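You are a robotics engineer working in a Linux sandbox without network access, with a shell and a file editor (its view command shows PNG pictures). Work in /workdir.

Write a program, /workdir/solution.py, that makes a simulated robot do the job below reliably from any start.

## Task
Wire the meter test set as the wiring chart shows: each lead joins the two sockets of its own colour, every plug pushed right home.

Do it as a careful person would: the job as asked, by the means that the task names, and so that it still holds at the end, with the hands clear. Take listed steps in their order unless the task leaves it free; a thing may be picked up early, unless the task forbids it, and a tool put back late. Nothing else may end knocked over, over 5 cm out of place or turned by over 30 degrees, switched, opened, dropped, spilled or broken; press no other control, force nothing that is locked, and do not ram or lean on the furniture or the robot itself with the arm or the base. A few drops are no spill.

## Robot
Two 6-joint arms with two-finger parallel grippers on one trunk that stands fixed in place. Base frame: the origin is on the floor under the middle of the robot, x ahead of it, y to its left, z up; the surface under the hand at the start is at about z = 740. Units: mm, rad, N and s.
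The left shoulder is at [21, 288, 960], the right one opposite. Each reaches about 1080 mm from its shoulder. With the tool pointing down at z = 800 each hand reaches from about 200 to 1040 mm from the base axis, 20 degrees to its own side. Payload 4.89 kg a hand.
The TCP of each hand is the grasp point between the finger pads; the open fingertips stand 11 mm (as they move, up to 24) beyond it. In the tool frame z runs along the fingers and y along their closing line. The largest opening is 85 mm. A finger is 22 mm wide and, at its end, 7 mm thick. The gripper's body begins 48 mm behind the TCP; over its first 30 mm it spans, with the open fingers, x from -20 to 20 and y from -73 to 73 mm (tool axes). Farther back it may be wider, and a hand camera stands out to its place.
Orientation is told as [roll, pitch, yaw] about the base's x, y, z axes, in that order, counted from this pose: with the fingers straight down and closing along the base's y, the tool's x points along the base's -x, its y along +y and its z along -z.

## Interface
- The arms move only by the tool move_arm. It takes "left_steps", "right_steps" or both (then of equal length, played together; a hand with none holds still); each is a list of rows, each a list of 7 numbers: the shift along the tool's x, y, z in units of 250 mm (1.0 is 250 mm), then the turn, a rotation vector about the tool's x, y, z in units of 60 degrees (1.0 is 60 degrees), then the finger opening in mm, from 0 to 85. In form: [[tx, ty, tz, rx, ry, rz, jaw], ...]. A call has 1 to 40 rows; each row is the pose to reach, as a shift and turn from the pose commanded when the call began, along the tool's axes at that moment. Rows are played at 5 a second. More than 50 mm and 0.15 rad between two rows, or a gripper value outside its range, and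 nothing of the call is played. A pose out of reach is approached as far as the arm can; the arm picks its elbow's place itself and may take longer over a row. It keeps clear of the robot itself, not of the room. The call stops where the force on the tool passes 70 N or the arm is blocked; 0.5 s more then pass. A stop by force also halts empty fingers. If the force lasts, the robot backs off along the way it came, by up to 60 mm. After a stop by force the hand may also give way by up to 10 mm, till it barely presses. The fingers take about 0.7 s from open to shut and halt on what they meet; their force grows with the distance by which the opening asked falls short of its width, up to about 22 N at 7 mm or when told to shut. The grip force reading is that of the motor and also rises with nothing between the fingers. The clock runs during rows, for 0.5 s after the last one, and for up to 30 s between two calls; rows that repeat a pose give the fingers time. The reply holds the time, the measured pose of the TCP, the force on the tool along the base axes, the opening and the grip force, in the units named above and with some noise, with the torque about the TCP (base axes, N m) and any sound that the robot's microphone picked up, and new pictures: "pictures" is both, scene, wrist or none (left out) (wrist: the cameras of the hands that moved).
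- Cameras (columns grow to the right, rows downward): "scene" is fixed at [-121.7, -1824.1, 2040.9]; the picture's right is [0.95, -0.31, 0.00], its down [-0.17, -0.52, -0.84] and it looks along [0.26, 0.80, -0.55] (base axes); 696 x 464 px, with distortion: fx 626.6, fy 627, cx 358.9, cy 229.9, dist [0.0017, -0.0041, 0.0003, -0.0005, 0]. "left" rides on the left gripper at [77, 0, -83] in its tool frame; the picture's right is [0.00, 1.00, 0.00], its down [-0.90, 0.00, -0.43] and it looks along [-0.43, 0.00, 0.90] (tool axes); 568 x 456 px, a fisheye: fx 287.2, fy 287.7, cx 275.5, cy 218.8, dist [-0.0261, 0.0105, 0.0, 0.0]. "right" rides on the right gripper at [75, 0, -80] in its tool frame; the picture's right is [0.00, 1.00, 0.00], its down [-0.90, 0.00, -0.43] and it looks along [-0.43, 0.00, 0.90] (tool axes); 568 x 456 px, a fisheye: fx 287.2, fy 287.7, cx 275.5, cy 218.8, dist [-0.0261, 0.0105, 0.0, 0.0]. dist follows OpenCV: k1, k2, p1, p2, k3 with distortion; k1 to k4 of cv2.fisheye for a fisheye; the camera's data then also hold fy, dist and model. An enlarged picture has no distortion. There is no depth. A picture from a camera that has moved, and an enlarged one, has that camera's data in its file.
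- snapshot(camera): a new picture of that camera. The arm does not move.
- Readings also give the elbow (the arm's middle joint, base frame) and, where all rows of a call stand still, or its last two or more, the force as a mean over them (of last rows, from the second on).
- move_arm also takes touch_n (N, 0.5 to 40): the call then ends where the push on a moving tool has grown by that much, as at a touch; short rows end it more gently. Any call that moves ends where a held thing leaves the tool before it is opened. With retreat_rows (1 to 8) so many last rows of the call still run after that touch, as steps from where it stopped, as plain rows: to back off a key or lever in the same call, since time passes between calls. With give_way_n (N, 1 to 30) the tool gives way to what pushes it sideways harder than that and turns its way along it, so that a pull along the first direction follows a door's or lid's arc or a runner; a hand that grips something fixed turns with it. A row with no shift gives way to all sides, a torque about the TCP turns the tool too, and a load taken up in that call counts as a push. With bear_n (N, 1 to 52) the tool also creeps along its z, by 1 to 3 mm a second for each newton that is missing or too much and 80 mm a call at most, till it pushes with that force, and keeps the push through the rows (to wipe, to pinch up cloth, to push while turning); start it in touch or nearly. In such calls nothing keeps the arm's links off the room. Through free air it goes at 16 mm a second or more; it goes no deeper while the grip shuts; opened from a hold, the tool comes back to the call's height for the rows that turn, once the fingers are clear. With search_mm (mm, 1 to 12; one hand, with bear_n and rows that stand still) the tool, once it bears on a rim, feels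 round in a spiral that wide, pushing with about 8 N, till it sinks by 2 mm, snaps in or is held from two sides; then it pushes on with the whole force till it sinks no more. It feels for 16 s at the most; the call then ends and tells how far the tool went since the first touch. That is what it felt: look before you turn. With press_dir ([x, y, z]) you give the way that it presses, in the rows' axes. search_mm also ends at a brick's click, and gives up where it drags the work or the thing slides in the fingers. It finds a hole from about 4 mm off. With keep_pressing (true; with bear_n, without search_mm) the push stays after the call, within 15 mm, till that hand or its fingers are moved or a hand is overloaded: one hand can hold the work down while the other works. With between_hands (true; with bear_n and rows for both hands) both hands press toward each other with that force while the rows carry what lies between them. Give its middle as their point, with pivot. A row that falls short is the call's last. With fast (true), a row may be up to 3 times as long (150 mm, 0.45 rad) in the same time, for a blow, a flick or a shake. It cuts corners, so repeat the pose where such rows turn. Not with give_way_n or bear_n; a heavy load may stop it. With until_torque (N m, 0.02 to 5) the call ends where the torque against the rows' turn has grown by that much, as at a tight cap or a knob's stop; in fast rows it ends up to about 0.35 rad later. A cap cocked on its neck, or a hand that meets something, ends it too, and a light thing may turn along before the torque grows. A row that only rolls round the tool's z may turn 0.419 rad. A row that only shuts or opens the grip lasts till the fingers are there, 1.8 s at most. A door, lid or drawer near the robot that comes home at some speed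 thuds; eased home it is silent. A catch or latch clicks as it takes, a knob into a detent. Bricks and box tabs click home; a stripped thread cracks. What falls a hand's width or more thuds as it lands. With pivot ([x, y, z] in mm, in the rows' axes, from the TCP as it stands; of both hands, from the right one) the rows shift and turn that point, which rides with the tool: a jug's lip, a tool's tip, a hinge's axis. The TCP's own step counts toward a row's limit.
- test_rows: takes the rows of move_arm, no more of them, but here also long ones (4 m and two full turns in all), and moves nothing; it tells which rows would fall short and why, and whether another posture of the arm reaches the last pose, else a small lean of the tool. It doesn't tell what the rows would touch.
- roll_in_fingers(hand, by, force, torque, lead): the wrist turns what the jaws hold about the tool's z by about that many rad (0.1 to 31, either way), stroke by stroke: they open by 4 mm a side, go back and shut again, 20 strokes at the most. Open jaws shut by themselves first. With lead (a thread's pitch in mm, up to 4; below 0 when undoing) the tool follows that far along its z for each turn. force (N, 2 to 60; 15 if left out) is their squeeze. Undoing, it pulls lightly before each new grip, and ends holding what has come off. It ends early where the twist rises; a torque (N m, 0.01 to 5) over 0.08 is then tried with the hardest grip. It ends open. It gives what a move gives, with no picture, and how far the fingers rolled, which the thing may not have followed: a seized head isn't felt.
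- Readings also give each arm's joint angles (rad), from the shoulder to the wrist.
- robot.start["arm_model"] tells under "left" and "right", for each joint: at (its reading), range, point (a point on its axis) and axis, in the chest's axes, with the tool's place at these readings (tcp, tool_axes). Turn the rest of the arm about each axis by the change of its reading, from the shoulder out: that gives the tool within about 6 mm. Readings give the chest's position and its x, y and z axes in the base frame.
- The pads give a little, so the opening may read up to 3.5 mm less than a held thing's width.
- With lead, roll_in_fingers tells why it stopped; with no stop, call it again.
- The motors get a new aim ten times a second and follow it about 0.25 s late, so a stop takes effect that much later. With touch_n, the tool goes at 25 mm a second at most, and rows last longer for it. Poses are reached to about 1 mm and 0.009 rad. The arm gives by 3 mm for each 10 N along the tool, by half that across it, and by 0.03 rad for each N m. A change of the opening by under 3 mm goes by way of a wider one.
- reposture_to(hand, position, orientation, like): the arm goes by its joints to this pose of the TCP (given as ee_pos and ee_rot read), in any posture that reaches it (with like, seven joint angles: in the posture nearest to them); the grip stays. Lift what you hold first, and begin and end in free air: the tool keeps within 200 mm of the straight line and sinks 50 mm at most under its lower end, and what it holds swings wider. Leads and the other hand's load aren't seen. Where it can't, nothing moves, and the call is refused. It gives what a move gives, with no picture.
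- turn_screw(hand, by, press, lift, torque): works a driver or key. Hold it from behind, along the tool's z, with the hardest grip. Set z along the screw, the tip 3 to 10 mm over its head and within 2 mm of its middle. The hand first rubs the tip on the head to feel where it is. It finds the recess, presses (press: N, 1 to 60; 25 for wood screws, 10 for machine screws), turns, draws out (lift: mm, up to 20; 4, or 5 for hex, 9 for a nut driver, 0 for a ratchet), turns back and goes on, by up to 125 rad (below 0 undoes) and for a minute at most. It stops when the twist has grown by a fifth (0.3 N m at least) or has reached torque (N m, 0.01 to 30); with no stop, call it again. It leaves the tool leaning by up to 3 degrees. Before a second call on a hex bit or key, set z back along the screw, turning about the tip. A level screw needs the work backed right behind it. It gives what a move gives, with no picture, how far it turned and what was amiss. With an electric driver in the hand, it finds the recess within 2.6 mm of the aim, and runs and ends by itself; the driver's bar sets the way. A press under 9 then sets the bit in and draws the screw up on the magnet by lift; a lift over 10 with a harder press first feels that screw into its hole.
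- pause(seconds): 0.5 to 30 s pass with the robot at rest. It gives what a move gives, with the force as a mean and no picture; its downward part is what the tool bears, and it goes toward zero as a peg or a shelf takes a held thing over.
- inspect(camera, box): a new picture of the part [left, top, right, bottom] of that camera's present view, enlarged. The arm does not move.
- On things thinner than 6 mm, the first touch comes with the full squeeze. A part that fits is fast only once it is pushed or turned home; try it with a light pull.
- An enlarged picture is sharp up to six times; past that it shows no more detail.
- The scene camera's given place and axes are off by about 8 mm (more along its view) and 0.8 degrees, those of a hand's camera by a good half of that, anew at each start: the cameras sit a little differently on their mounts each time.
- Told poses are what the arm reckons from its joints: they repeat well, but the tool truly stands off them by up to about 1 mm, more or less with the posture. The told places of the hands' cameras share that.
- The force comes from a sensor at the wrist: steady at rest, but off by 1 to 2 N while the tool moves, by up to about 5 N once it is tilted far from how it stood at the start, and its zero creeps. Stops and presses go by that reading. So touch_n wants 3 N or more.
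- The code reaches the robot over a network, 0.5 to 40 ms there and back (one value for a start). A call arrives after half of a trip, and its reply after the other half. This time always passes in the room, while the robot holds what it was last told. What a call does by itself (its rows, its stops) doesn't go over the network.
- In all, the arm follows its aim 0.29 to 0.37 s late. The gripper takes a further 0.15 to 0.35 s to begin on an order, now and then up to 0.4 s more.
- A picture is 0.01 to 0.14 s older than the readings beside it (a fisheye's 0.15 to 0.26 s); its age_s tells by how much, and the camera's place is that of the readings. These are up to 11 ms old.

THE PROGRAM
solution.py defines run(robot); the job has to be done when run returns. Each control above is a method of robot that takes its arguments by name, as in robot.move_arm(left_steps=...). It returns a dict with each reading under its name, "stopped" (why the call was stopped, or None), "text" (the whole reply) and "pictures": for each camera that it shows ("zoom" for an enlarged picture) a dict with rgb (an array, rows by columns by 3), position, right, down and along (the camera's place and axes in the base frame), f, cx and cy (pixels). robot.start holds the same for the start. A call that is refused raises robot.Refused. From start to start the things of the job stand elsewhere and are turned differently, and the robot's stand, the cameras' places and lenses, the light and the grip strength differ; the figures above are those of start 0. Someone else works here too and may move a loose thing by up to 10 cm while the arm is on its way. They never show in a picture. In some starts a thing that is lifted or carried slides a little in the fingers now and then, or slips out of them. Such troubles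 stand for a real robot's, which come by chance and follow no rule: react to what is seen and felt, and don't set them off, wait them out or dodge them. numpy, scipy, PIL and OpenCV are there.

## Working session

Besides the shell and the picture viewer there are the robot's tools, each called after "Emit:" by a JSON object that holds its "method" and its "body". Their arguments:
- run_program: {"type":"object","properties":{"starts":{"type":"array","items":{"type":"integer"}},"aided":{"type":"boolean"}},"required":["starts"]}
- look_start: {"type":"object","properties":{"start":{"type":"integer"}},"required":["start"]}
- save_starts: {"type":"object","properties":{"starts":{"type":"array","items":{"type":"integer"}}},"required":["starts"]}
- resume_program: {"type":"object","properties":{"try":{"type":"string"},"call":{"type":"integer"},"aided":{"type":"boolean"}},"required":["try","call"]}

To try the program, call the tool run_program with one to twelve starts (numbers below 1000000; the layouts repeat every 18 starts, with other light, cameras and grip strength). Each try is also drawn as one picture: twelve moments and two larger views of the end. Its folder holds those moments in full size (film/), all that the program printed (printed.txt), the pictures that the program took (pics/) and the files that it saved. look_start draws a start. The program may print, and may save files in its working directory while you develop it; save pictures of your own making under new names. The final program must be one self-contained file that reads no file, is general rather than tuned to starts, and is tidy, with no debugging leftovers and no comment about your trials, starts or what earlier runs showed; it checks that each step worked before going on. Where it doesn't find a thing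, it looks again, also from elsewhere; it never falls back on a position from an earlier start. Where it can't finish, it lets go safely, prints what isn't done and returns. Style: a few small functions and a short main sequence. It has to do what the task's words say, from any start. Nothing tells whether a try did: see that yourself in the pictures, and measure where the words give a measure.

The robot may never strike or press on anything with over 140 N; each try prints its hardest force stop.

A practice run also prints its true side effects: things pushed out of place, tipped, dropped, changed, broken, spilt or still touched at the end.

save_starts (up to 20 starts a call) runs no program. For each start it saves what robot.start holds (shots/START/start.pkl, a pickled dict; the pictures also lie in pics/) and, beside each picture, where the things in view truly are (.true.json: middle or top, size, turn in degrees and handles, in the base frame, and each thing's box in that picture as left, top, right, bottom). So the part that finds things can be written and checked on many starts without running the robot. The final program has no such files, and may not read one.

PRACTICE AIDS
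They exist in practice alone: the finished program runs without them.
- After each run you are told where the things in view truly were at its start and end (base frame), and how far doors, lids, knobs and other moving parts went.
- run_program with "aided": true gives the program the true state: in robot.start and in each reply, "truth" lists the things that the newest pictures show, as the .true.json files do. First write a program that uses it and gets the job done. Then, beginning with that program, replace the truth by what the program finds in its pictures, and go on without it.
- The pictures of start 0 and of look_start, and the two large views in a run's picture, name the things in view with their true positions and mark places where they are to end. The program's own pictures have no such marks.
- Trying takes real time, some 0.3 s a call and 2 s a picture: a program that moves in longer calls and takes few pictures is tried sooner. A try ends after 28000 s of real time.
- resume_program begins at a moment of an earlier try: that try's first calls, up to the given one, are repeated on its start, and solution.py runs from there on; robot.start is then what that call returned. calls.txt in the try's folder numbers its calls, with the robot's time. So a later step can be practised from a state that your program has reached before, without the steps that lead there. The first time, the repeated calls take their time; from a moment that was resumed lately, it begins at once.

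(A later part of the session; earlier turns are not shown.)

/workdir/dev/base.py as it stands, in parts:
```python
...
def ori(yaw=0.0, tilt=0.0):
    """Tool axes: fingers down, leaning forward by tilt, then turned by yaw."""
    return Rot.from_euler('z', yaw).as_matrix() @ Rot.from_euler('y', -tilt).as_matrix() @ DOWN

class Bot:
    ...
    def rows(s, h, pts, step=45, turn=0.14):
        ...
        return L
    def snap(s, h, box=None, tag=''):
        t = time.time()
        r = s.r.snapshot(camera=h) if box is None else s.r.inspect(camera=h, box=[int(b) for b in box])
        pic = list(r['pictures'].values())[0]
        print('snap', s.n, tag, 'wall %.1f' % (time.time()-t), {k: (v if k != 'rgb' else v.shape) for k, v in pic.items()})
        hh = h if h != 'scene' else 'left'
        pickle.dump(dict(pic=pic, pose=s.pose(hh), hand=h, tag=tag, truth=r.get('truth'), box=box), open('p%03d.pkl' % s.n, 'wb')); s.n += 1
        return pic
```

Emit:
{"method": "run_program", "body": {"starts": [0], "aided": true}}

```text
start 0: the program ran to its end; ended at 10 s after 13 calls; force stops 0; side effects: none; picture: runs/003_start0/film.png
truly, at the start (base frame, mm): brown test lead middle [497.0, -214.0, 743.0]; brown test plug middle [434.0, -109.0, 746.0], turned 24.0 degrees; brown test plug middle [470.0, -93.0, 746.0], turned 24.0 degrees; black test lead middle [380.0, -145.0, 744.0]; black test plug middle [370.0, -24.0, 746.0], turned -3.0 degrees; black test plug middle [411.0, -26.0, 746.0], turned -3.0 degrees; grey test lead middle [345.0, -418.0, 744.0]; grey test plug middle [467.0, -409.0, 746.0], turned -95.0 degrees; grey test plug middle [464.0, -449.0, 746.0], turned -95.0 degrees; blue test lead middle [425.0, 123.0, 744.0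]; blue test plug middle [457.0, 240.0, 746.0], turned -24.0 degrees; blue test plug middle [493.0, 224.0, 746.0], turned -24.0 degrees; red test lead middle [402.0, 138.0, 745.0]; red test plug middle [376.0, 257.0, 746.0], turned 4.0 degrees; red test plug middle [416.0, 260.0, 746.0], turned 4.0 degrees; yellow test lead middle [317.0, -145.0, 743.0]
truly, at the end (base frame, mm): brown test lead middle [497.0, -214.0, 743.0]; brown test plug middle [434.0, -109.0, 746.0], turned 24.0 degrees; brown test plug middle [470.0, -93.0, 746.0], turned 24.0 degrees; black test lead middle [380.0, -145.0, 744.0]; black test plug middle [370.0, -24.0, 746.0], turned -3.0 degrees; black test plug middle [411.0, -26.0, 746.0], turned -3.0 degrees; grey test lead middle [345.0, -418.0, 744.0]; grey test plug middle [467.0, -409.0, 746.0], turned -95.0 degrees; grey test plug middle [464.0, -449.0, 746.0], turned -95.0 degrees; blue test lead middle [425.0, 123.0, 744.0]; red test lead middle [402.0, 138.0, 745.0]; red test plug middle [376.0, 257.0, 746.0], turned 4.0 degrees; red test plug middle [416.0, 260.0, 746.0], turned 4.0 degrees; yellow test lead middle [317.0, -145.0, 743.0]; yellow test plug middle [300.0, -24.0, 746.0], turned -1.0 degrees; yellow test plug middle [341.0, -25.0, 746.0], turned -1.0 degrees
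), 'right': array([-1.e-04,  1.e+00, -2.e-03]), 'down': array([0.4992, 0.0019, 0.8665]), 'along': array([ 0.8665, -0.0009, -0.4992]), 'f': 287.2, 'cx': 275.5, 'cy': 218.8, 'fy': 287.7, 'dist': array([-0.0261,  0.0105,  0.    ,  0.    ]), 'model': 'fisheye', 'age_s': 0.188, 'rgb': (456, 568, 3)}
taken dict_keys(['stopped', 'text', 'taken', 'truth', 'pictures'])
snap 1  wall 1.0 {'position': array([369.4,  31.9, 885.6]), 'right': array([-2.0e-04,  1.0e+00, -2.4e-03]), 'down': array([0.4988, 0.0022, 0.8667]), 'along': array([ 0.8667, -0.001 , -0.4988]), 'f': 749.4, 'cx': 269.7, 'cy': 250.1, 'age_s': 0.195, 'rgb': (568, 568, 3)}
left 2 rows t 4.9 wall 1.1 [539.9, 29.9, 800.2] [0.003, -0.498, 0.0] F [-0.2, 0.7, -0.2] open 85.1 0.1 None
snap 2  wall 1.5 {'position': array([432.7,  30.3, 836.9]), 'right': array([-0.0034,  1.    ,  0.0022]), 'down': array([5.877e-01, 2.000e-04, 8.090e-01]), 'along': array([ 0.809 ,  0.0041, -0.5877]), 'f': 287.2, 'cx': 275.5, 'cy': 218.8, 'fy': 287.7, 'dist': array([-0.0261,  0.0105,  0.    ,  0.    ]), 'model': 'fisheye', 'age_s': 0.199, 'rgb': (456, 568, 3)}
snap 3  wall 0.9 {'position': array([432.7,  30.3, 836.8]), 'right': array([-0.0034,  1.    ,  0.0021]), 'down': array([5.877e-01, 2.000e-04, 8.090e-01]), 'along': array([ 0.809 ,  0.004 , -0.5877]), 'f': 1657.2, 'cx': 271.7, 'cy': 49.6, 'age_s': 0.175, 'rgb': (568, 568, 3)}
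left 4 rows t 6.5 wall 1.6 [449.8, -19.6, 900.0] [0.002, -0.007, 0.0] F [0.4, 0.1, -0.9] open 85.1 0.1 None
left 12 rows t 9.6 wall 3.5 [411.1, -26.9, 800.0] [0.009, 0.002, 1.567] F [-0.9, -0.5, 0.4] open 30.0 0.1 None
snap 4  wall 1.5 {'position': array([ 411.3, -102.6,  883.9]), 'right': array([-1.    ,  0.0015,  0.0075]), 'down': array([0.0045, 0.9038, 0.4279]), 'along': array([-0.0062,  0.4279, -0.9038]), 'f': 287.2, 'cx': 275.5, 'cy': 218.8, 'fy': 287.7, 'dist': array([-0.0261,  0.0105,  0.    ,  0.    ]), 'model': 'fisheye', 'age_s': 0.193, 'rgb': (456, 568, 3)}
snap 5  wall 1.1 {'position': array([ 411.3, -102.6,  883.9]), 'right': array([-1.    ,  0.0014,  0.0075]), 'down': array([0.0045, 0.9038, 0.4278]), 'along': array([-0.0062,  0.4279, -0.9038]), 'f': 749.4, 'cx': 269.7, 'cy': 250.1, 'age_s': 0.18, 'rgb': (568, 568, 3)}
snap 6  wall 1.1 {'position': array([ -121.7, -1824.1,  2040.9]), 'right': array([ 0.9509, -0.3094,  0.    ]), 'down': array([-0.1692, -0.52  , -0.8373]), 'along': array([ 0.259 ,  0.7962, -0.5468]), 'f': 3602.4, 'cx': 353.1, 'cy': 344.1, 'age_s': 0.037, 'rgb': (460, 696, 3)}
```

```bash
cd /workdir && ls runs/003_start0 runs/003_start0/pics && cat runs/003_start0/calls.txt | cut -c1-200 && head -5 runs/003_start0/printed.txt | cut -c1-300 && cat > dev/mont.py <<'EOF'
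import sys,pickle,cv2,numpy as np
def mont(ims,cols,w=None):
    H=max(i.shape[0] for i in ims);W=max(i.shape[1] for i in ims)
    out=np.zeros((H*((len(ims)+cols-1)//cols),W*cols,3),np.uint8)
    for k,i in enumerate(ims):
        out[k//cols*H:k//cols*H+i.shape[0],k%cols*W:k%cols*W+i.shape[1]]=i
    if w: out=cv2.resize(out,(w,int(out.shape[0]*w/out.shape[1])),interpolation=cv2.INTER_AREA)
    return out
if __name__=='__main__':
    d=sys.argv[1];cols=int(sys.argv[2])
    ims=[pickle.load(open(f'{d}/p{int(k):03d}.pkl','rb'))['pic']['rgb'][...,::-1] for k in sys.argv[3:]]
    cv2.imwrite('/workdir/v/m.png',mont(ims,cols))
EOF
python3 dev/mont.py runs/003_start0 3 0 1 2 3 4 5
```

```text
runs/003_start0:
calls.txt
film
film.png
p000.pkl
p001.pkl
p002.pkl
p003.pkl
p004.pkl
p005.pkl
p006.pkl
pics
printed.txt
solution.py

runs/003_start0/pics:
000_left.json
000_left.png
000_right.json
000_right.png
000_scene.json
000_scene.png
003_left.json
003_left.png
004_left.json
004_left.png
005_zoom.json
005_zoom.png
007_left.json
007_left.png
008_zoom.json
008_zoom.png
012_left.json
012_left.png
013_zoom.json
013_zoom.png
014_zoom.json
014_zoom.png
1 1.6 s move_arm
2 3.8 s move_arm
3 3.8 s snapshot
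4 3.8 s snapshot
5 3.8 s inspect
6 4.9 s move_arm
7 4.9 s snapshot
8 5.0 s inspect
9 6.5 s move_arm
10 9.6 s move_arm
11 9.6 s snapshot
12 9.6 s inspect
13 9.6 s inspect
right 4 rows t 1.6 wall 1.9 [450.1, -449.6, 1099.6] [0.003, -0.002, 0.0] F [0.5, 0.8, 0.1] open 85.1 0.0 None
left 7 rows t 3.8 wall 2.5 [479.9, 30.6, 860.1] [-0.002, -0.602, 0.0] F [0.1, 1.4, 1.4] open 85.1 0.0 None
snap 0  wall 1.9 {'position': array([369.4,  31.9, 885.6]), 'right': array([-1.e-04,  1.e+00, -2.e-03]), 'down': array([0.4992, 0.0019, 0.8665]), 'along': array([ 0.8665, -0.0009, -0.4992]), 'f': 287.2, 'cx': 275.5, 'cy': 218.8, 'fy': 287.7, 'dist': array([-0.0261,  0.0105,  0.    ,  0.    ]), 'mode
taken dict_keys(['stopped', 'text', 'taken', 'truth', 'pictures'])
snap 1  wall 1.0 {'position': array([369.4,  31.9, 885.6]), 'right': array([-2.0e-04,  1.0e+00, -2.4e-03]), 'down': array([0.4988, 0.0022, 0.8667]), 'along': array([ 0.8667, -0.001 , -0.4988]), 'f': 749.4, 'cx': 269.7, 'cy': 250.1, 'age_s': 0.195, 'rgb': (568, 568, 3)}
```

View /workdir/v/m.png

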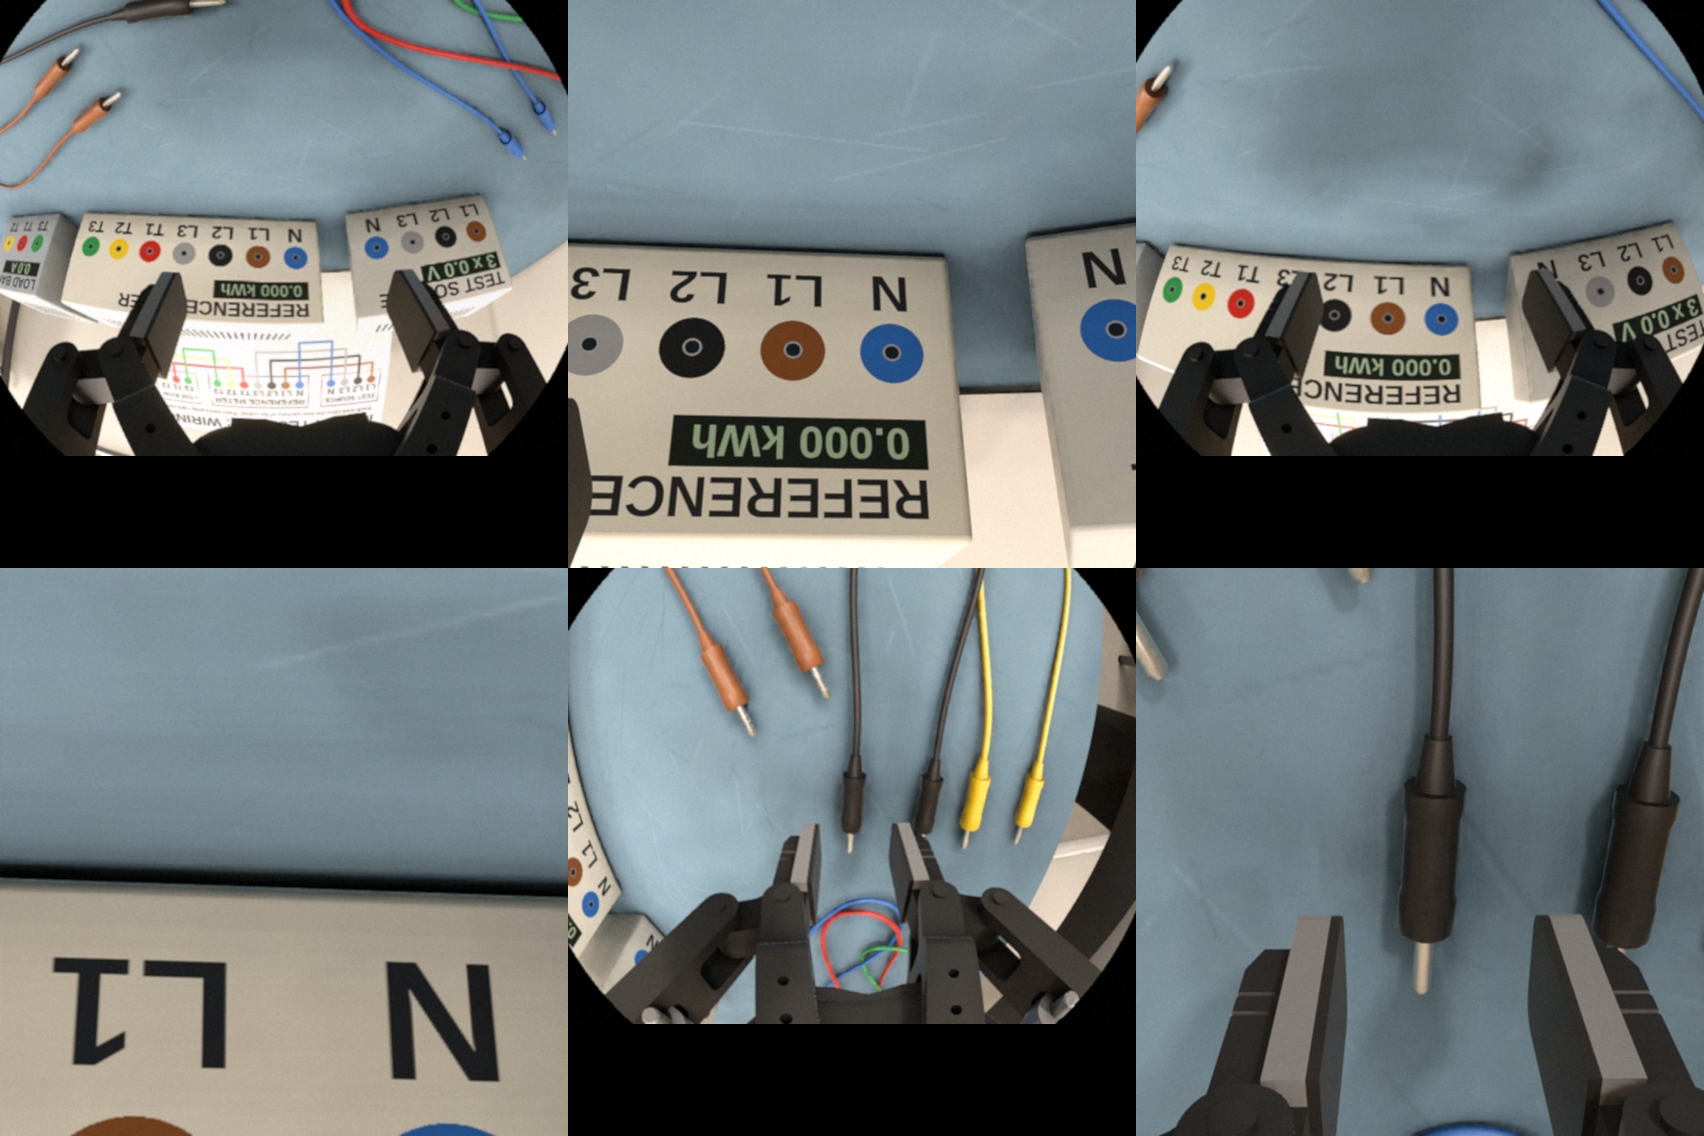

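```bash
cd /workdir && cat > dev/cam.py <<'EOF'
import numpy as np, cv2, pickle
def axes(pic): return np.array([pic['right'], pic['down'], pic['along']], float).T
def project(pic, P):
    q = (np.asarray(P, float) - pic['position']) @ axes(pic)
    if pic.get('model') == 'fisheye':
        r = np.hypot(q[...,0], q[...,1]); th = np.arctan2(r, q[...,2]); k = pic['dist']
        s = th*(1+k[0]*th**2+k[1]*th**4+k[2]*th**6+k[3]*th**8)/np.maximum(r,1e-9)
    else: s = 1/q[...,2]
    return np.stack([pic['f']*s*q[...,0]+pic['cx'], pic.get('fy',pic['f'])*s*q[...,1]+pic['cy']], -1)
def rays(pic, uv):
    uv = np.asarray(uv, float)
    x = (uv[...,0]-pic['cx'])/pic['f']; y = (uv[...,1]-pic['cy'])/pic.get('fy',pic['f'])
    if pic.get('model') == 'fisheye':
        d = np.hypot(x,y); th = d.copy(); k = pic['dist']
        for _ in range(8): th = d/(1+k[0]*th**2+k[1]*th**4+k[2]*th**6+k[3]*th**8)
        s = np.sin(th)/np.maximum(d,1e-9); v = np.stack([x*s,y*s,np.cos(th)],-1)
    else:
        v = np.stack([x,y,np.ones_like(x)],-1); v /= np.linalg.norm(v,axis=-1,keepdims=True)
    return v @ axes(pic).T
def tri(obs):
    A = np.zeros((3,3)); b = np.zeros(3)
    for pic, uv in obs:
        d = rays(pic, uv); M = np.eye(3)-np.outer(d,d); A += M; b += M@pic['position']
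    return np.linalg.solve(A,b)
def load(d,k): return pickle.load(open(f'{d}/p{k:03d}.pkl','rb'))
EOF
python3 -c "
import sys; sys.path.insert(0,'dev')
from cam import *
np.set_printoptions(precision=1,suppress=True)
P=[load('runs/003_start0',k)['pic'] for k in range(6)]
a=[(91,246),(118,249),(150,251),(221,255),(258,257),(295,258),(413,241),(446,236),(476,231)]
b=[(1172,290),(1204,296),(1241,303),(1335,315),(1388,319),(1441,319),(1600,291),(1640,281),(1673,270)]
for u,v in zip(a,b): print(tri([(P[0],u),(P[2],(v[0]-1136,v[1]))]))
for uv in [(1437-1136,738-568),(1435-1136,785-568),(1426-1136,930-568),(1422-1136,992-568),(1404-1136,800-568),(1466-1136,800-568)]:
    d=rays(P[5],uv); print(P[5]['position']+d*(746-P[5]['position'][2])/d[2])
"

```

```text
[ 593.  -152.7  788.2]
[ 604.2 -125.5  784.8]
[603.1 -87.4 785.9]
[608.6 -18.1 785.7]
[612.2  15.9 785.8]
[617.3  50.2 784.5]
[587.1 156.9 783.7]
[576.4 188.3 784.8]
[568.3 221.6 784.2]
[404.3 -54.5 746. ]
[404.5 -44.6 746. ]
[405.9 -10.2 746. ]
[406.7   6.7 746. ]
[410.7 -41.3 746. ]
[398.2 -41.3 746. ]
```

```bash
cd /workdir && python3 - <<'EOF'
s=open('dev/base.py').read()
s=s.replace("""        print('snap', s.n, tag, 'wall %.1f' % (time.time()-t), {k: (v if k != 'rgb' else v.shape) for k, v in pic.items()})\n""","")
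s=s.replace("    def snap(s,","""    def both(s, a, b):
        A, B = s.rows('left', a), s.rows('right', b)
        n = max(len(A), len(B)); A += [A[-1]]*(n-len(A)); B += [B[-1]]*(n-len(B))
        s.last = s.r.move_arm(left_steps=A, right_steps=B)
        if s.last['stopped']: print(s.last['stopped'])
    def snap(s,""")
open('dev/base.py','w').write(s)
EOF
cat > dev/e2.py <<'EOF'
def run(robot):
    t=time.time()
    b = Bot(robot)
    b.both([([470,240,1000], ori(0,0.6))], [([470,-160,1000], ori(0,0.6))])
    b.snap('left'); b.snap('right')
    b.snap('left',[100,60,400,300]); b.snap('right',[180,60,480,300])
    b.both([([500,300,1000], ori(0,0))], [([500,-200,1000], ori(0,0))])
    b.snap('left'); b.snap('right')
    b.snap('left',[130,0,430,280]); b.snap('right',[130,0,430,280])
    print('wall', time.time()-t, t)
EOF
cat dev/base.py dev/e2.py > solution.py
```

```text
(no output)
```

Emit:
{"method": "run_program", "body": {"starts": [1,2,4,5,7,10,12,13], "aided": true}}

```text
start 1: the program ran to its end; ended at 4 s after 10 calls; force stops 0; side effects: none; picture: runs/004_start1/film.png
truly, at the start (base frame, mm): brown test lead middle [544.0, -51.0, 745.0]; brown test plug middle [538.0, 71.0, 746.0], turned -6.0 degrees; brown test plug middle [580.0, 67.0, 746.0], turned -6.0 degrees; black test lead middle [494.0, -50.0, 748.0]; black test plug middle [471.0, 71.0, 746.0], turned -15.0 degrees; black test plug middle [510.0, 71.0, 746.0], turned 0.0 degrees; grey test lead middle [439.0, -356.0, 744.0]; grey test plug middle [550.0, -307.0, 746.0], turned -75.0 degrees; grey test plug middle [561.0, -345.0, 746.0], turned -75.0 degrees; blue test lead middle [546.0, 182.0, 743.0]; blue test plug middle [541.0, 304.0, 746.0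], turned -7.0 degrees; blue test plug middle [583.0, 298.0, 746.0], turned -8.0 degrees; red test lead middle [534.0, 291.0, 744.0]; red test plug middle [497.0, 407.0, 746.0], turned 11.0 degrees; red test plug middle [538.0, 415.0, 746.0], turned 11.0 degrees; yellow test lead middle [448.0, 23.0, 743.0]
truly, at the end (base frame, mm): brown test lead middle [544.0, -51.0, 745.0]; brown test plug middle [538.0, 71.0, 746.0], turned -6.0 degrees; brown test plug middle [580.0, 67.0, 746.0], turned -6.0 degrees; black test lead middle [494.0, -50.0, 748.0]; black test plug middle [471.0, 71.0, 746.0], turned -15.0 degrees; black test plug middle [510.0, 71.0, 746.0], turned 0.0 degrees; grey test lead middle [439.0, -356.0, 744.0]; grey test plug middle [550.0, -307.0, 746.0], turned -75.0 degrees; grey test plug middle [561.0, -345.0, 746.0], turned -75.0 degrees; blue test lead middle [546.0, 182.0, 743.0]; blue test plug middle [541.0, 304.0, 746.0], turned -7.0 degrees; blue test plug middle [583.0, 298.0, 746.0], turned -8.0 degrees; red test lead middle [534.0, 291.0, 744.0]; red test plug middle [497.0, 407.0, 746.0], turned 11.0 degrees; red test plug middle [538.0, 415.0, 746.0], turned 11.0 degrees; yellow test lead middle [448.0, 23.0, 743.0]
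wall 18.795710563659668 1798052532.2381628

start 2: the program ran to its end; ended at 4 s after 10 calls; force stops 0; side effects: none; picture: runs/004_start2/film.png
truly, at the start (base frame, mm): brown test lead middle [450.0, -150.0, 743.0]; brown test plug middle [435.0, -29.0, 746.0], turned 0.0 degrees; brown test plug middle [475.0, -29.0, 746.0], turned 0.0 degrees; black test lead middle [383.0, -150.0, 744.0]; black test plug middle [367.0, -29.0, 746.0], turned 0.0 degrees; black test plug middle [407.0, -29.0, 746.0], turned 0.0 degrees; grey test lead middle [321.0, -395.0, 743.0]; grey test plug middle [435.0, -437.0, 746.0], turned -118.0 degrees; grey test plug middle [416.0, -473.0, 746.0], turned -118.0 degrees; blue test lead middle [510.0, 192.0, 744.0]; blue test plug middle [469.0, 307.0, 746.0], turned 11.0 degrees; blue test plug middle [508.0, 315.0, 746.0], turned 11.0 degrees; red test lead middle [404.0, 166.0, 743.0]; red test plug middle [370.0, 283.0, 746.0], turned 8.0 degrees; red test plug middle [410.0, 288.0, 746.0], turned 8.0 degrees; yellow test lead middle [330.0, -77.0, 743.0]
truly, at the end (base frame, mm): brown test lead middle [450.0, -150.0, 743.0]; brown test plug middle [435.0, -29.0, 746.0], turned 0.0 degrees; brown test plug middle [475.0, -29.0, 746.0], turned 0.0 degrees; black test lead middle [383.0, -150.0, 744.0]; black test plug middle [367.0, -29.0, 746.0], turned 0.0 degrees; black test plug middle [407.0, -29.0, 746.0], turned 0.0 degrees; grey test lead middle [321.0, -395.0, 743.0]; grey test plug middle [435.0, -437.0, 746.0], turned -118.0 degrees; grey test plug middle [416.0, -473.0, 746.0], turned -118.0 degrees; blue test lead middle [510.0, 192.0, 744.0]; blue test plug middle [469.0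, 307.0, 746.0], turned 11.0 degrees; blue test plug middle [508.0, 315.0, 746.0], turned 11.0 degrees; red test lead middle [404.0, 166.0, 743.0]; red test plug middle [370.0, 283.0, 746.0], turned 8.0 degrees; red test plug middle [410.0, 288.0, 746.0], turned 8.0 degrees; yellow test lead middle [330.0, -77.0, 743.0]
wall 19.032859086990356 1798052532.1712313

start 4: the program ran to its end; ended at 4 s after 10 calls; force stops 0; side effects: none; picture: runs/004_start4/film.png
truly, at the start (base frame, mm): brown test lead middle [591.0, -126.0, 743.0]; brown test plug middle [578.0, -5.0, 746.0], turned -3.0 degrees; brown test plug middle [618.0, -7.0, 746.0], turned -3.0 degrees; black test lead middle [522.0, 20.0, 744.0]; black test plug middle [547.0, 140.0, 746.0], turned -21.0 degrees; black test plug middle [585.0, 125.0, 746.0], turned -21.0 degrees; grey test lead middle [492.0, -331.0, 744.0]; grey test plug middle [613.0, -320.0, 746.0], turned -93.0 degrees; grey test plug middle [611.0, -360.0, 746.0], turned -94.0 degrees; blue test lead middle [603.0, 165.0, 743.0]; blue test plug middle [632.0, 284.0, 746.0], turned -23.0 degrees; blue test plug middle [669.0, 268.0, 746.0], turned -23.0 degrees; red test lead middle [482.0, 172.0, 743.0]; red test plug middle [478.0, 294.0, 746.0], turned -7.0 degrees; red test plug middle [517.0, 289.0, 746.0], turned -7.0 degrees; yellow test lead middle [513.0, -48.0, 744.0]
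truly, at the end (base frame, mm): brown test lead middle [591.0, -126.0, 743.0]; brown test plug middle [578.0, -5.0, 746.0], turned -3.0 degrees; brown test plug middle [618.0, -7.0, 746.0], turned -3.0 degrees; black test lead middle [522.0, 20.0, 744.0]; black test plug middle [547.0, 140.0, 746.0], turned -21.0 degrees; black test plug middle [585.0, 125.0, 746.0], turned -21.0 degrees; grey test lead middle [492.0, -331.0, 744.0]; grey test plug middle [613.0, -320.0, 746.0], turned -93.0 degrees; grey test plug middle [611.0, -360.0, 746.0], turned -94.0 degrees; blue test lead middle [603.0, 165.0, 743.0]; blue test plug middle [632.0, 284.0, 746.0], turned -23.0 degrees; blue test plug middle [669.0, 268.0, 746.0], turned -23.0 degrees; red test lead middle [482.0, 172.0, 743.0]; red test plug middle [478.0, 294.0, 746.0], turned -7.0 degrees; red test plug middle [517.0, 289.0, 746.0], turned -7.0 degrees; yellow test lead middle [513.0, -48.0, 744.0]
wall 19.841434717178345 1798052482.6915553

start 5: the program ran to its end; ended at 3 s after 10 calls; force stops 0; side effects: none; picture: runs/004_start5/film.png
truly, at the start (base frame, mm): brown test lead middle [651.0, -6.0, 743.0]; brown test plug middle [636.0, 115.0, 746.0], turned 0.0 degrees; brown test plug middle [676.0, 115.0, 746.0], turned 0.0 degrees; black test lead middle [583.0, 0.0, 744.0]; black test plug middle [567.0, 121.0, 746.0], turned 0.0 degrees; black test plug middle [607.0, 121.0, 746.0], turned 0.0 degrees; grey test lead middle [530.0, -228.0, 743.0]; grey test plug middle [644.0, -270.0, 746.0], turned -118.0 degrees; grey test plug middle [625.0, -306.0, 746.0], turned -119.0 degrees; blue test lead middle [714.0, 349.0, 743.0]; blue test plug middle [654.0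, 456.0, 746.0], turned 20.0 degrees; blue test plug middle [692.0, 470.0, 746.0], turned 20.0 degrees; red test lead middle [586.0, 319.0, 743.0]; red test plug middle [568.0, 440.0, 746.0], turned 1.0 degrees; red test plug middle [608.0, 440.0, 746.0], turned 0.0 degrees; yellow test lead middle [517.0, 0.0, 743.0]
truly, at the end (base frame, mm): brown test lead middle [651.0, -6.0, 743.0]; brown test plug middle [636.0, 115.0, 746.0], turned 0.0 degrees; brown test plug middle [676.0, 115.0, 746.0], turned 0.0 degrees; black test lead middle [583.0, 0.0, 744.0]; black test plug middle [567.0, 121.0, 746.0], turned 0.0 degrees; black test plug middle [607.0, 121.0, 746.0], turned 0.0 degrees; grey test lead middle [530.0, -228.0, 743.0]; grey test plug middle [644.0, -270.0, 746.0], turned -118.0 degrees; grey test plug middle [625.0, -306.0, 746.0], turned -119.0 degrees; blue test lead middle [714.0, 349.0, 743.0]; blue test plug middle [654.0, 456.0, 746.0], turned 20.0 degrees; blue test plug middle [692.0, 470.0, 746.0], turned 20.0 degrees; red test lead middle [586.0, 319.0, 743.0]; red test plug middle [568.0, 440.0, 746.0], turned 1.0 degrees; red test plug middle [608.0, 440.0, 746.0], turned 0.0 degrees; yellow test lead middle [517.0, 0.0, 743.0]
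wall 21.251095294952393 1798052483.2202559

start 7: the program ran to its end; ended at 4 s after 10 calls; force stops 0; side effects: none; picture: runs/004_start7/film.png
truly, at the start (base frame, mm): brown test lead middle [458.0, -178.0, 743.0]; brown test plug middle [438.0, -58.0, 746.0], turned 2.0 degrees; brown test plug middle [478.0, -57.0, 746.0], turned 2.0 degrees; black test lead middle [383.0, -150.0, 743.0]; black test plug middle [367.0, -29.0, 746.0], turned 0.0 degrees; black test plug middle [407.0, -29.0, 746.0], turned 0.0 degrees; grey test lead middle [309.0, -462.0, 743.0]; grey test plug middle [427.0, -433.0, 746.0], turned -84.0 degrees; grey test plug middle [431.0, -473.0, 746.0], turned -84.0 degrees; blue test lead middle [394.0, 97.0, 744.0]; blue test plug middle [446.0, 207.0, 746.0], turned -35.0 degrees; blue test plug middle [474.0, 188.0, 750.0], turned -22.0 degrees; red test lead middle [455.0, 162.0, 744.0]; red test plug middle [415.0, 278.0, 746.0], turned 10.0 degrees; red test plug middle [456.0, 285.0, 746.0], turned 10.0 degrees; yellow test lead middle [262.0, -245.0, 742.0]
truly, at the end (base frame, mm): brown test lead middle [458.0, -178.0, 743.0]; brown test plug middle [438.0, -58.0, 746.0], turned 2.0 degrees; brown test plug middle [478.0, -57.0, 746.0], turned 2.0 degrees; black test lead middle [383.0, -150.0, 743.0]; black test plug middle [367.0, -29.0, 746.0], turned 0.0 degrees; black test plug middle [407.0, -29.0, 746.0], turned 0.0 degrees; grey test lead middle [309.0, -462.0, 743.0]; grey test plug middle [427.0, -433.0, 746.0], turned -84.0 degrees; grey test plug middle [431.0, -473.0, 746.0], turned -84.0 degrees; blue test lead middle [394.0, 97.0, 744.0]; blue test plug middle [446.0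, 207.0, 746.0], turned -35.0 degrees; blue test plug middle [474.0, 188.0, 750.0], turned -22.0 degrees; red test lead middle [455.0, 162.0, 744.0]; red test plug middle [415.0, 278.0, 746.0], turned 10.0 degrees; red test plug middle [456.0, 285.0, 746.0], turned 10.0 degrees; yellow test lead middle [262.0, -245.0, 742.0]
wall 21.91140055656433 1798052484.6703029

start 10: the program ran to its end; ended at 4 s after 10 calls; force stops 0; side effects: none; picture: runs/004_start10/film.png
truly, at the start (base frame, mm): brown test lead middle [453.0, -150.0, 743.0]; brown test plug middle [435.0, -29.0, 746.0], turned 0.0 degrees; brown test plug middle [475.0, -29.0, 746.0], turned 0.0 degrees; black test lead middle [385.0, -150.0, 743.0]; black test plug middle [367.0, -29.0, 746.0], turned 0.0 degrees; black test plug middle [407.0, -29.0, 746.0], turned 0.0 degrees; grey test lead middle [399.0, -403.0, 744.0]; grey test plug middle [519.0, -427.0, 746.0], turned -110.0 degrees; grey test plug middle [505.0, -465.0, 746.0], turned -110.0 degrees; blue test lead middle [406.0, 104.0, 744.0]; blue test plug middle [389.0, 221.0, 746.0], turned -2.0 degrees; blue test plug middle [439.0, 227.0, 746.0], turned -7.0 degrees; red test lead middle [451.0, 195.0, 744.0]; red test plug middle [398.0, 306.0, 746.0], turned 16.0 degrees; red test plug middle [436.0, 317.0, 746.0], turned 17.0 degrees; yellow test lead middle [308.0, -69.0, 743.0]
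truly, at the end (base frame, mm): brown test lead middle [453.0, -150.0, 743.0]; brown test plug middle [435.0, -29.0, 746.0], turned 0.0 degrees; brown test plug middle [475.0, -29.0, 746.0], turned 0.0 degrees; black test lead middle [385.0, -150.0, 743.0]; black test plug middle [367.0, -29.0, 746.0], turned 0.0 degrees; black test plug middle [407.0, -29.0, 746.0], turned 0.0 degrees; grey test lead middle [399.0, -403.0, 744.0]; grey test plug middle [519.0, -427.0, 746.0], turned -110.0 degrees; grey test plug middle [505.0, -465.0, 746.0], turned -110.0 degrees; blue test lead middle [406.0, 104.0, 744.0]; blue test plug middle [389.0, 221.0, 746.0], turned -2.0 degrees; blue test plug middle [439.0, 227.0, 746.0], turned -7.0 degrees; red test lead middle [451.0, 195.0, 744.0]; red test plug middle [398.0, 306.0, 746.0], turned 16.0 degrees; red test plug middle [436.0, 317.0, 746.0], turned 17.0 degrees; yellow test lead middle [308.0, -69.0, 743.0]
wall 18.833228826522827 1798052532.3159103

start 12: the program ran to its end; ended at 4 s after 10 calls; force stops 0; side effects: none; picture: runs/004_start12/film.png
truly, at the start (base frame, mm): brown test lead middle [601.0, -100.0, 743.0]; brown test plug middle [585.0, 21.0, 746.0], turned 1.0 degrees; brown test plug middle [625.0, 21.0, 746.0], turned 0.0 degrees; black test lead middle [535.0, -101.0, 743.0]; black test plug middle [517.0, 21.0, 746.0], turned 0.0 degrees; black test plug middle [561.0, 19.0, 748.0], turned 8.0 degrees; grey test lead middle [507.0, -405.0, 744.0]; grey test plug middle [628.0, -395.0, 746.0], turned -94.0 degrees; grey test plug middle [625.0, -435.0, 746.0], turned -94.0 degrees; blue test lead middle [565.0, 111.0, 743.0]; blue test plug middle [544.0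, 233.0, 746.0], turned 0.0 degrees; blue test plug middle [584.0, 233.0, 746.0], turned -179.0 degrees; red test lead middle [608.0, 260.0, 747.0]; red test plug middle [555.0, 370.0, 746.0], turned 19.0 degrees; red test plug middle [593.0, 383.0, 746.0], turned 19.0 degrees; yellow test lead middle [453.0, -126.0, 743.0]
truly, at the end (base frame, mm): brown test lead middle [601.0, -100.0, 743.0]; brown test plug middle [585.0, 21.0, 746.0], turned 1.0 degrees; brown test plug middle [625.0, 21.0, 746.0], turned 0.0 degrees; black test lead middle [535.0, -101.0, 743.0]; black test plug middle [517.0, 21.0, 746.0], turned 0.0 degrees; black test plug middle [561.0, 19.0, 748.0], turned 8.0 degrees; grey test lead middle [507.0, -405.0, 744.0]; grey test plug middle [628.0, -395.0, 746.0], turned -94.0 degrees; grey test plug middle [625.0, -435.0, 746.0], turned -94.0 degrees; blue test lead middle [565.0, 111.0, 743.0]; blue test plug middle [544.0, 233.0, 746.0], turned 0.0 degrees; blue test plug middle [584.0, 233.0, 746.0], turned -179.0 degrees; red test lead middle [608.0, 260.0, 747.0]; red test plug middle [555.0, 370.0, 746.0], turned 19.0 degrees; red test plug middle [593.0, 383.0, 746.0], turned 19.0 degrees; yellow test lead middle [453.0, -126.0, 743.0]
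wall 18.08557963371277 1798052531.7669735

start 13: the program ran to its end; ended at 4 s after 10 calls; force stops 0; side effects: none; picture: runs/004_start13/film.png
truly, at the start (base frame, mm): brown test lead middle [442.0, -201.0, 743.0]; brown test plug middle [439.0, -78.0, 746.0], turned -7.0 degrees; brown test plug middle [480.0, -83.0, 746.0], turned -7.0 degrees; black test lead middle [428.0, -84.0, 744.0]; black test plug middle [439.0, 39.0, 746.0], turned -13.0 degrees; black test plug middle [472.0, 29.0, 746.0], turned -9.0 degrees; grey test lead middle [284.0, -419.0, 742.0]; grey test plug middle [406.0, -413.0, 746.0], turned -95.0 degrees; grey test plug middle [402.0, -453.0, 746.0], turned -95.0 degrees; blue test lead middle [499.0, 71.0, 744.0]; blue test plug middle [442.0, 181.0, 746.0], turned 16.0 degrees; blue test plug middle [481.0, 192.0, 746.0], turned 16.0 degrees; red test lead middle [436.0, 208.0, 743.0]; red test plug middle [389.0, 321.0, 746.0], turned 14.0 degrees; red test plug middle [428.0, 330.0, 746.0], turned 14.0 degrees; yellow test lead middle [322.0, -110.0, 743.0]
truly, at the end (base frame, mm): brown test lead middle [442.0, -201.0, 743.0]; brown test plug middle [439.0, -78.0, 746.0], turned -7.0 degrees; brown test plug middle [480.0, -83.0, 746.0], turned -7.0 degrees; black test lead middle [428.0, -84.0, 744.0]; black test plug middle [439.0, 39.0, 746.0], turned -13.0 degrees; black test plug middle [472.0, 29.0, 746.0], turned -9.0 degrees; grey test lead middle [284.0, -419.0, 742.0]; grey test plug middle [406.0, -413.0, 746.0], turned -95.0 degrees; grey test plug middle [402.0, -453.0, 746.0], turned -95.0 degrees; blue test lead middle [499.0, 71.0, 744.0]; blue test plug middle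 [442.0, 181.0, 746.0], turned 16.0 degrees; blue test plug middle [481.0, 192.0, 746.0], turned 16.0 degrees; red test lead middle [436.0, 208.0, 743.0]; red test plug middle [389.0, 321.0, 746.0], turned 14.0 degrees; red test plug middle [428.0, 330.0, 746.0], turned 14.0 degrees; yellow test lead middle [322.0, -110.0, 743.0]
wall 21.775169849395752 1798052483.0417151
```

```bash
cd /workdir; ls runs; tail -n1 runs/*/printed.txt | cut -c1-100
```

```text
002_start1
003_start0
004_start1
004_start10
004_start12
004_start13
004_start2
004_start4
004_start5
004_start7
==> runs/003_start0/printed.txt <==
snap 6  wall 1.1 {'position': array([ -121.7, -1824.1,  2040.9]), 'right': array([ 0.9509, -0.3094, 

==> runs/004_start1/printed.txt <==
wall 18.795710563659668 1798052532.2381628

==> runs/004_start10/printed.txt <==
wall 18.833228826522827 1798052532.3159103

==> runs/004_start12/printed.txt <==
wall 18.08557963371277 1798052531.7669735

==> runs/004_start13/printed.txt <==
wall 21.775169849395752 1798052483.0417151

==> runs/004_start2/printed.txt <==
wall 19.032859086990356 1798052532.1712313

==> runs/004_start4/printed.txt <==
wall 19.841434717178345 1798052482.6915553

==> runs/004_start5/printed.txt <==
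wall 21.251095294952393 1798052483.2202559

==> runs/004_start7/printed.txt <==
wall 21.91140055656433 1798052484.6703029
```

```bash
cd /workdir && python3 -c "
import sys; sys.path.insert(0,'dev')
from cam import *; from mont import mont
ims=[]
for s in (5,10):
    ims+=[load(f'runs/004_start{s}',k)['pic']['rgb'][...,::-1] for k in (0,1,2,6)]
cv2.imwrite('v/m.png',mont(ims,4,2000))
"
```

```text
(no output)
```

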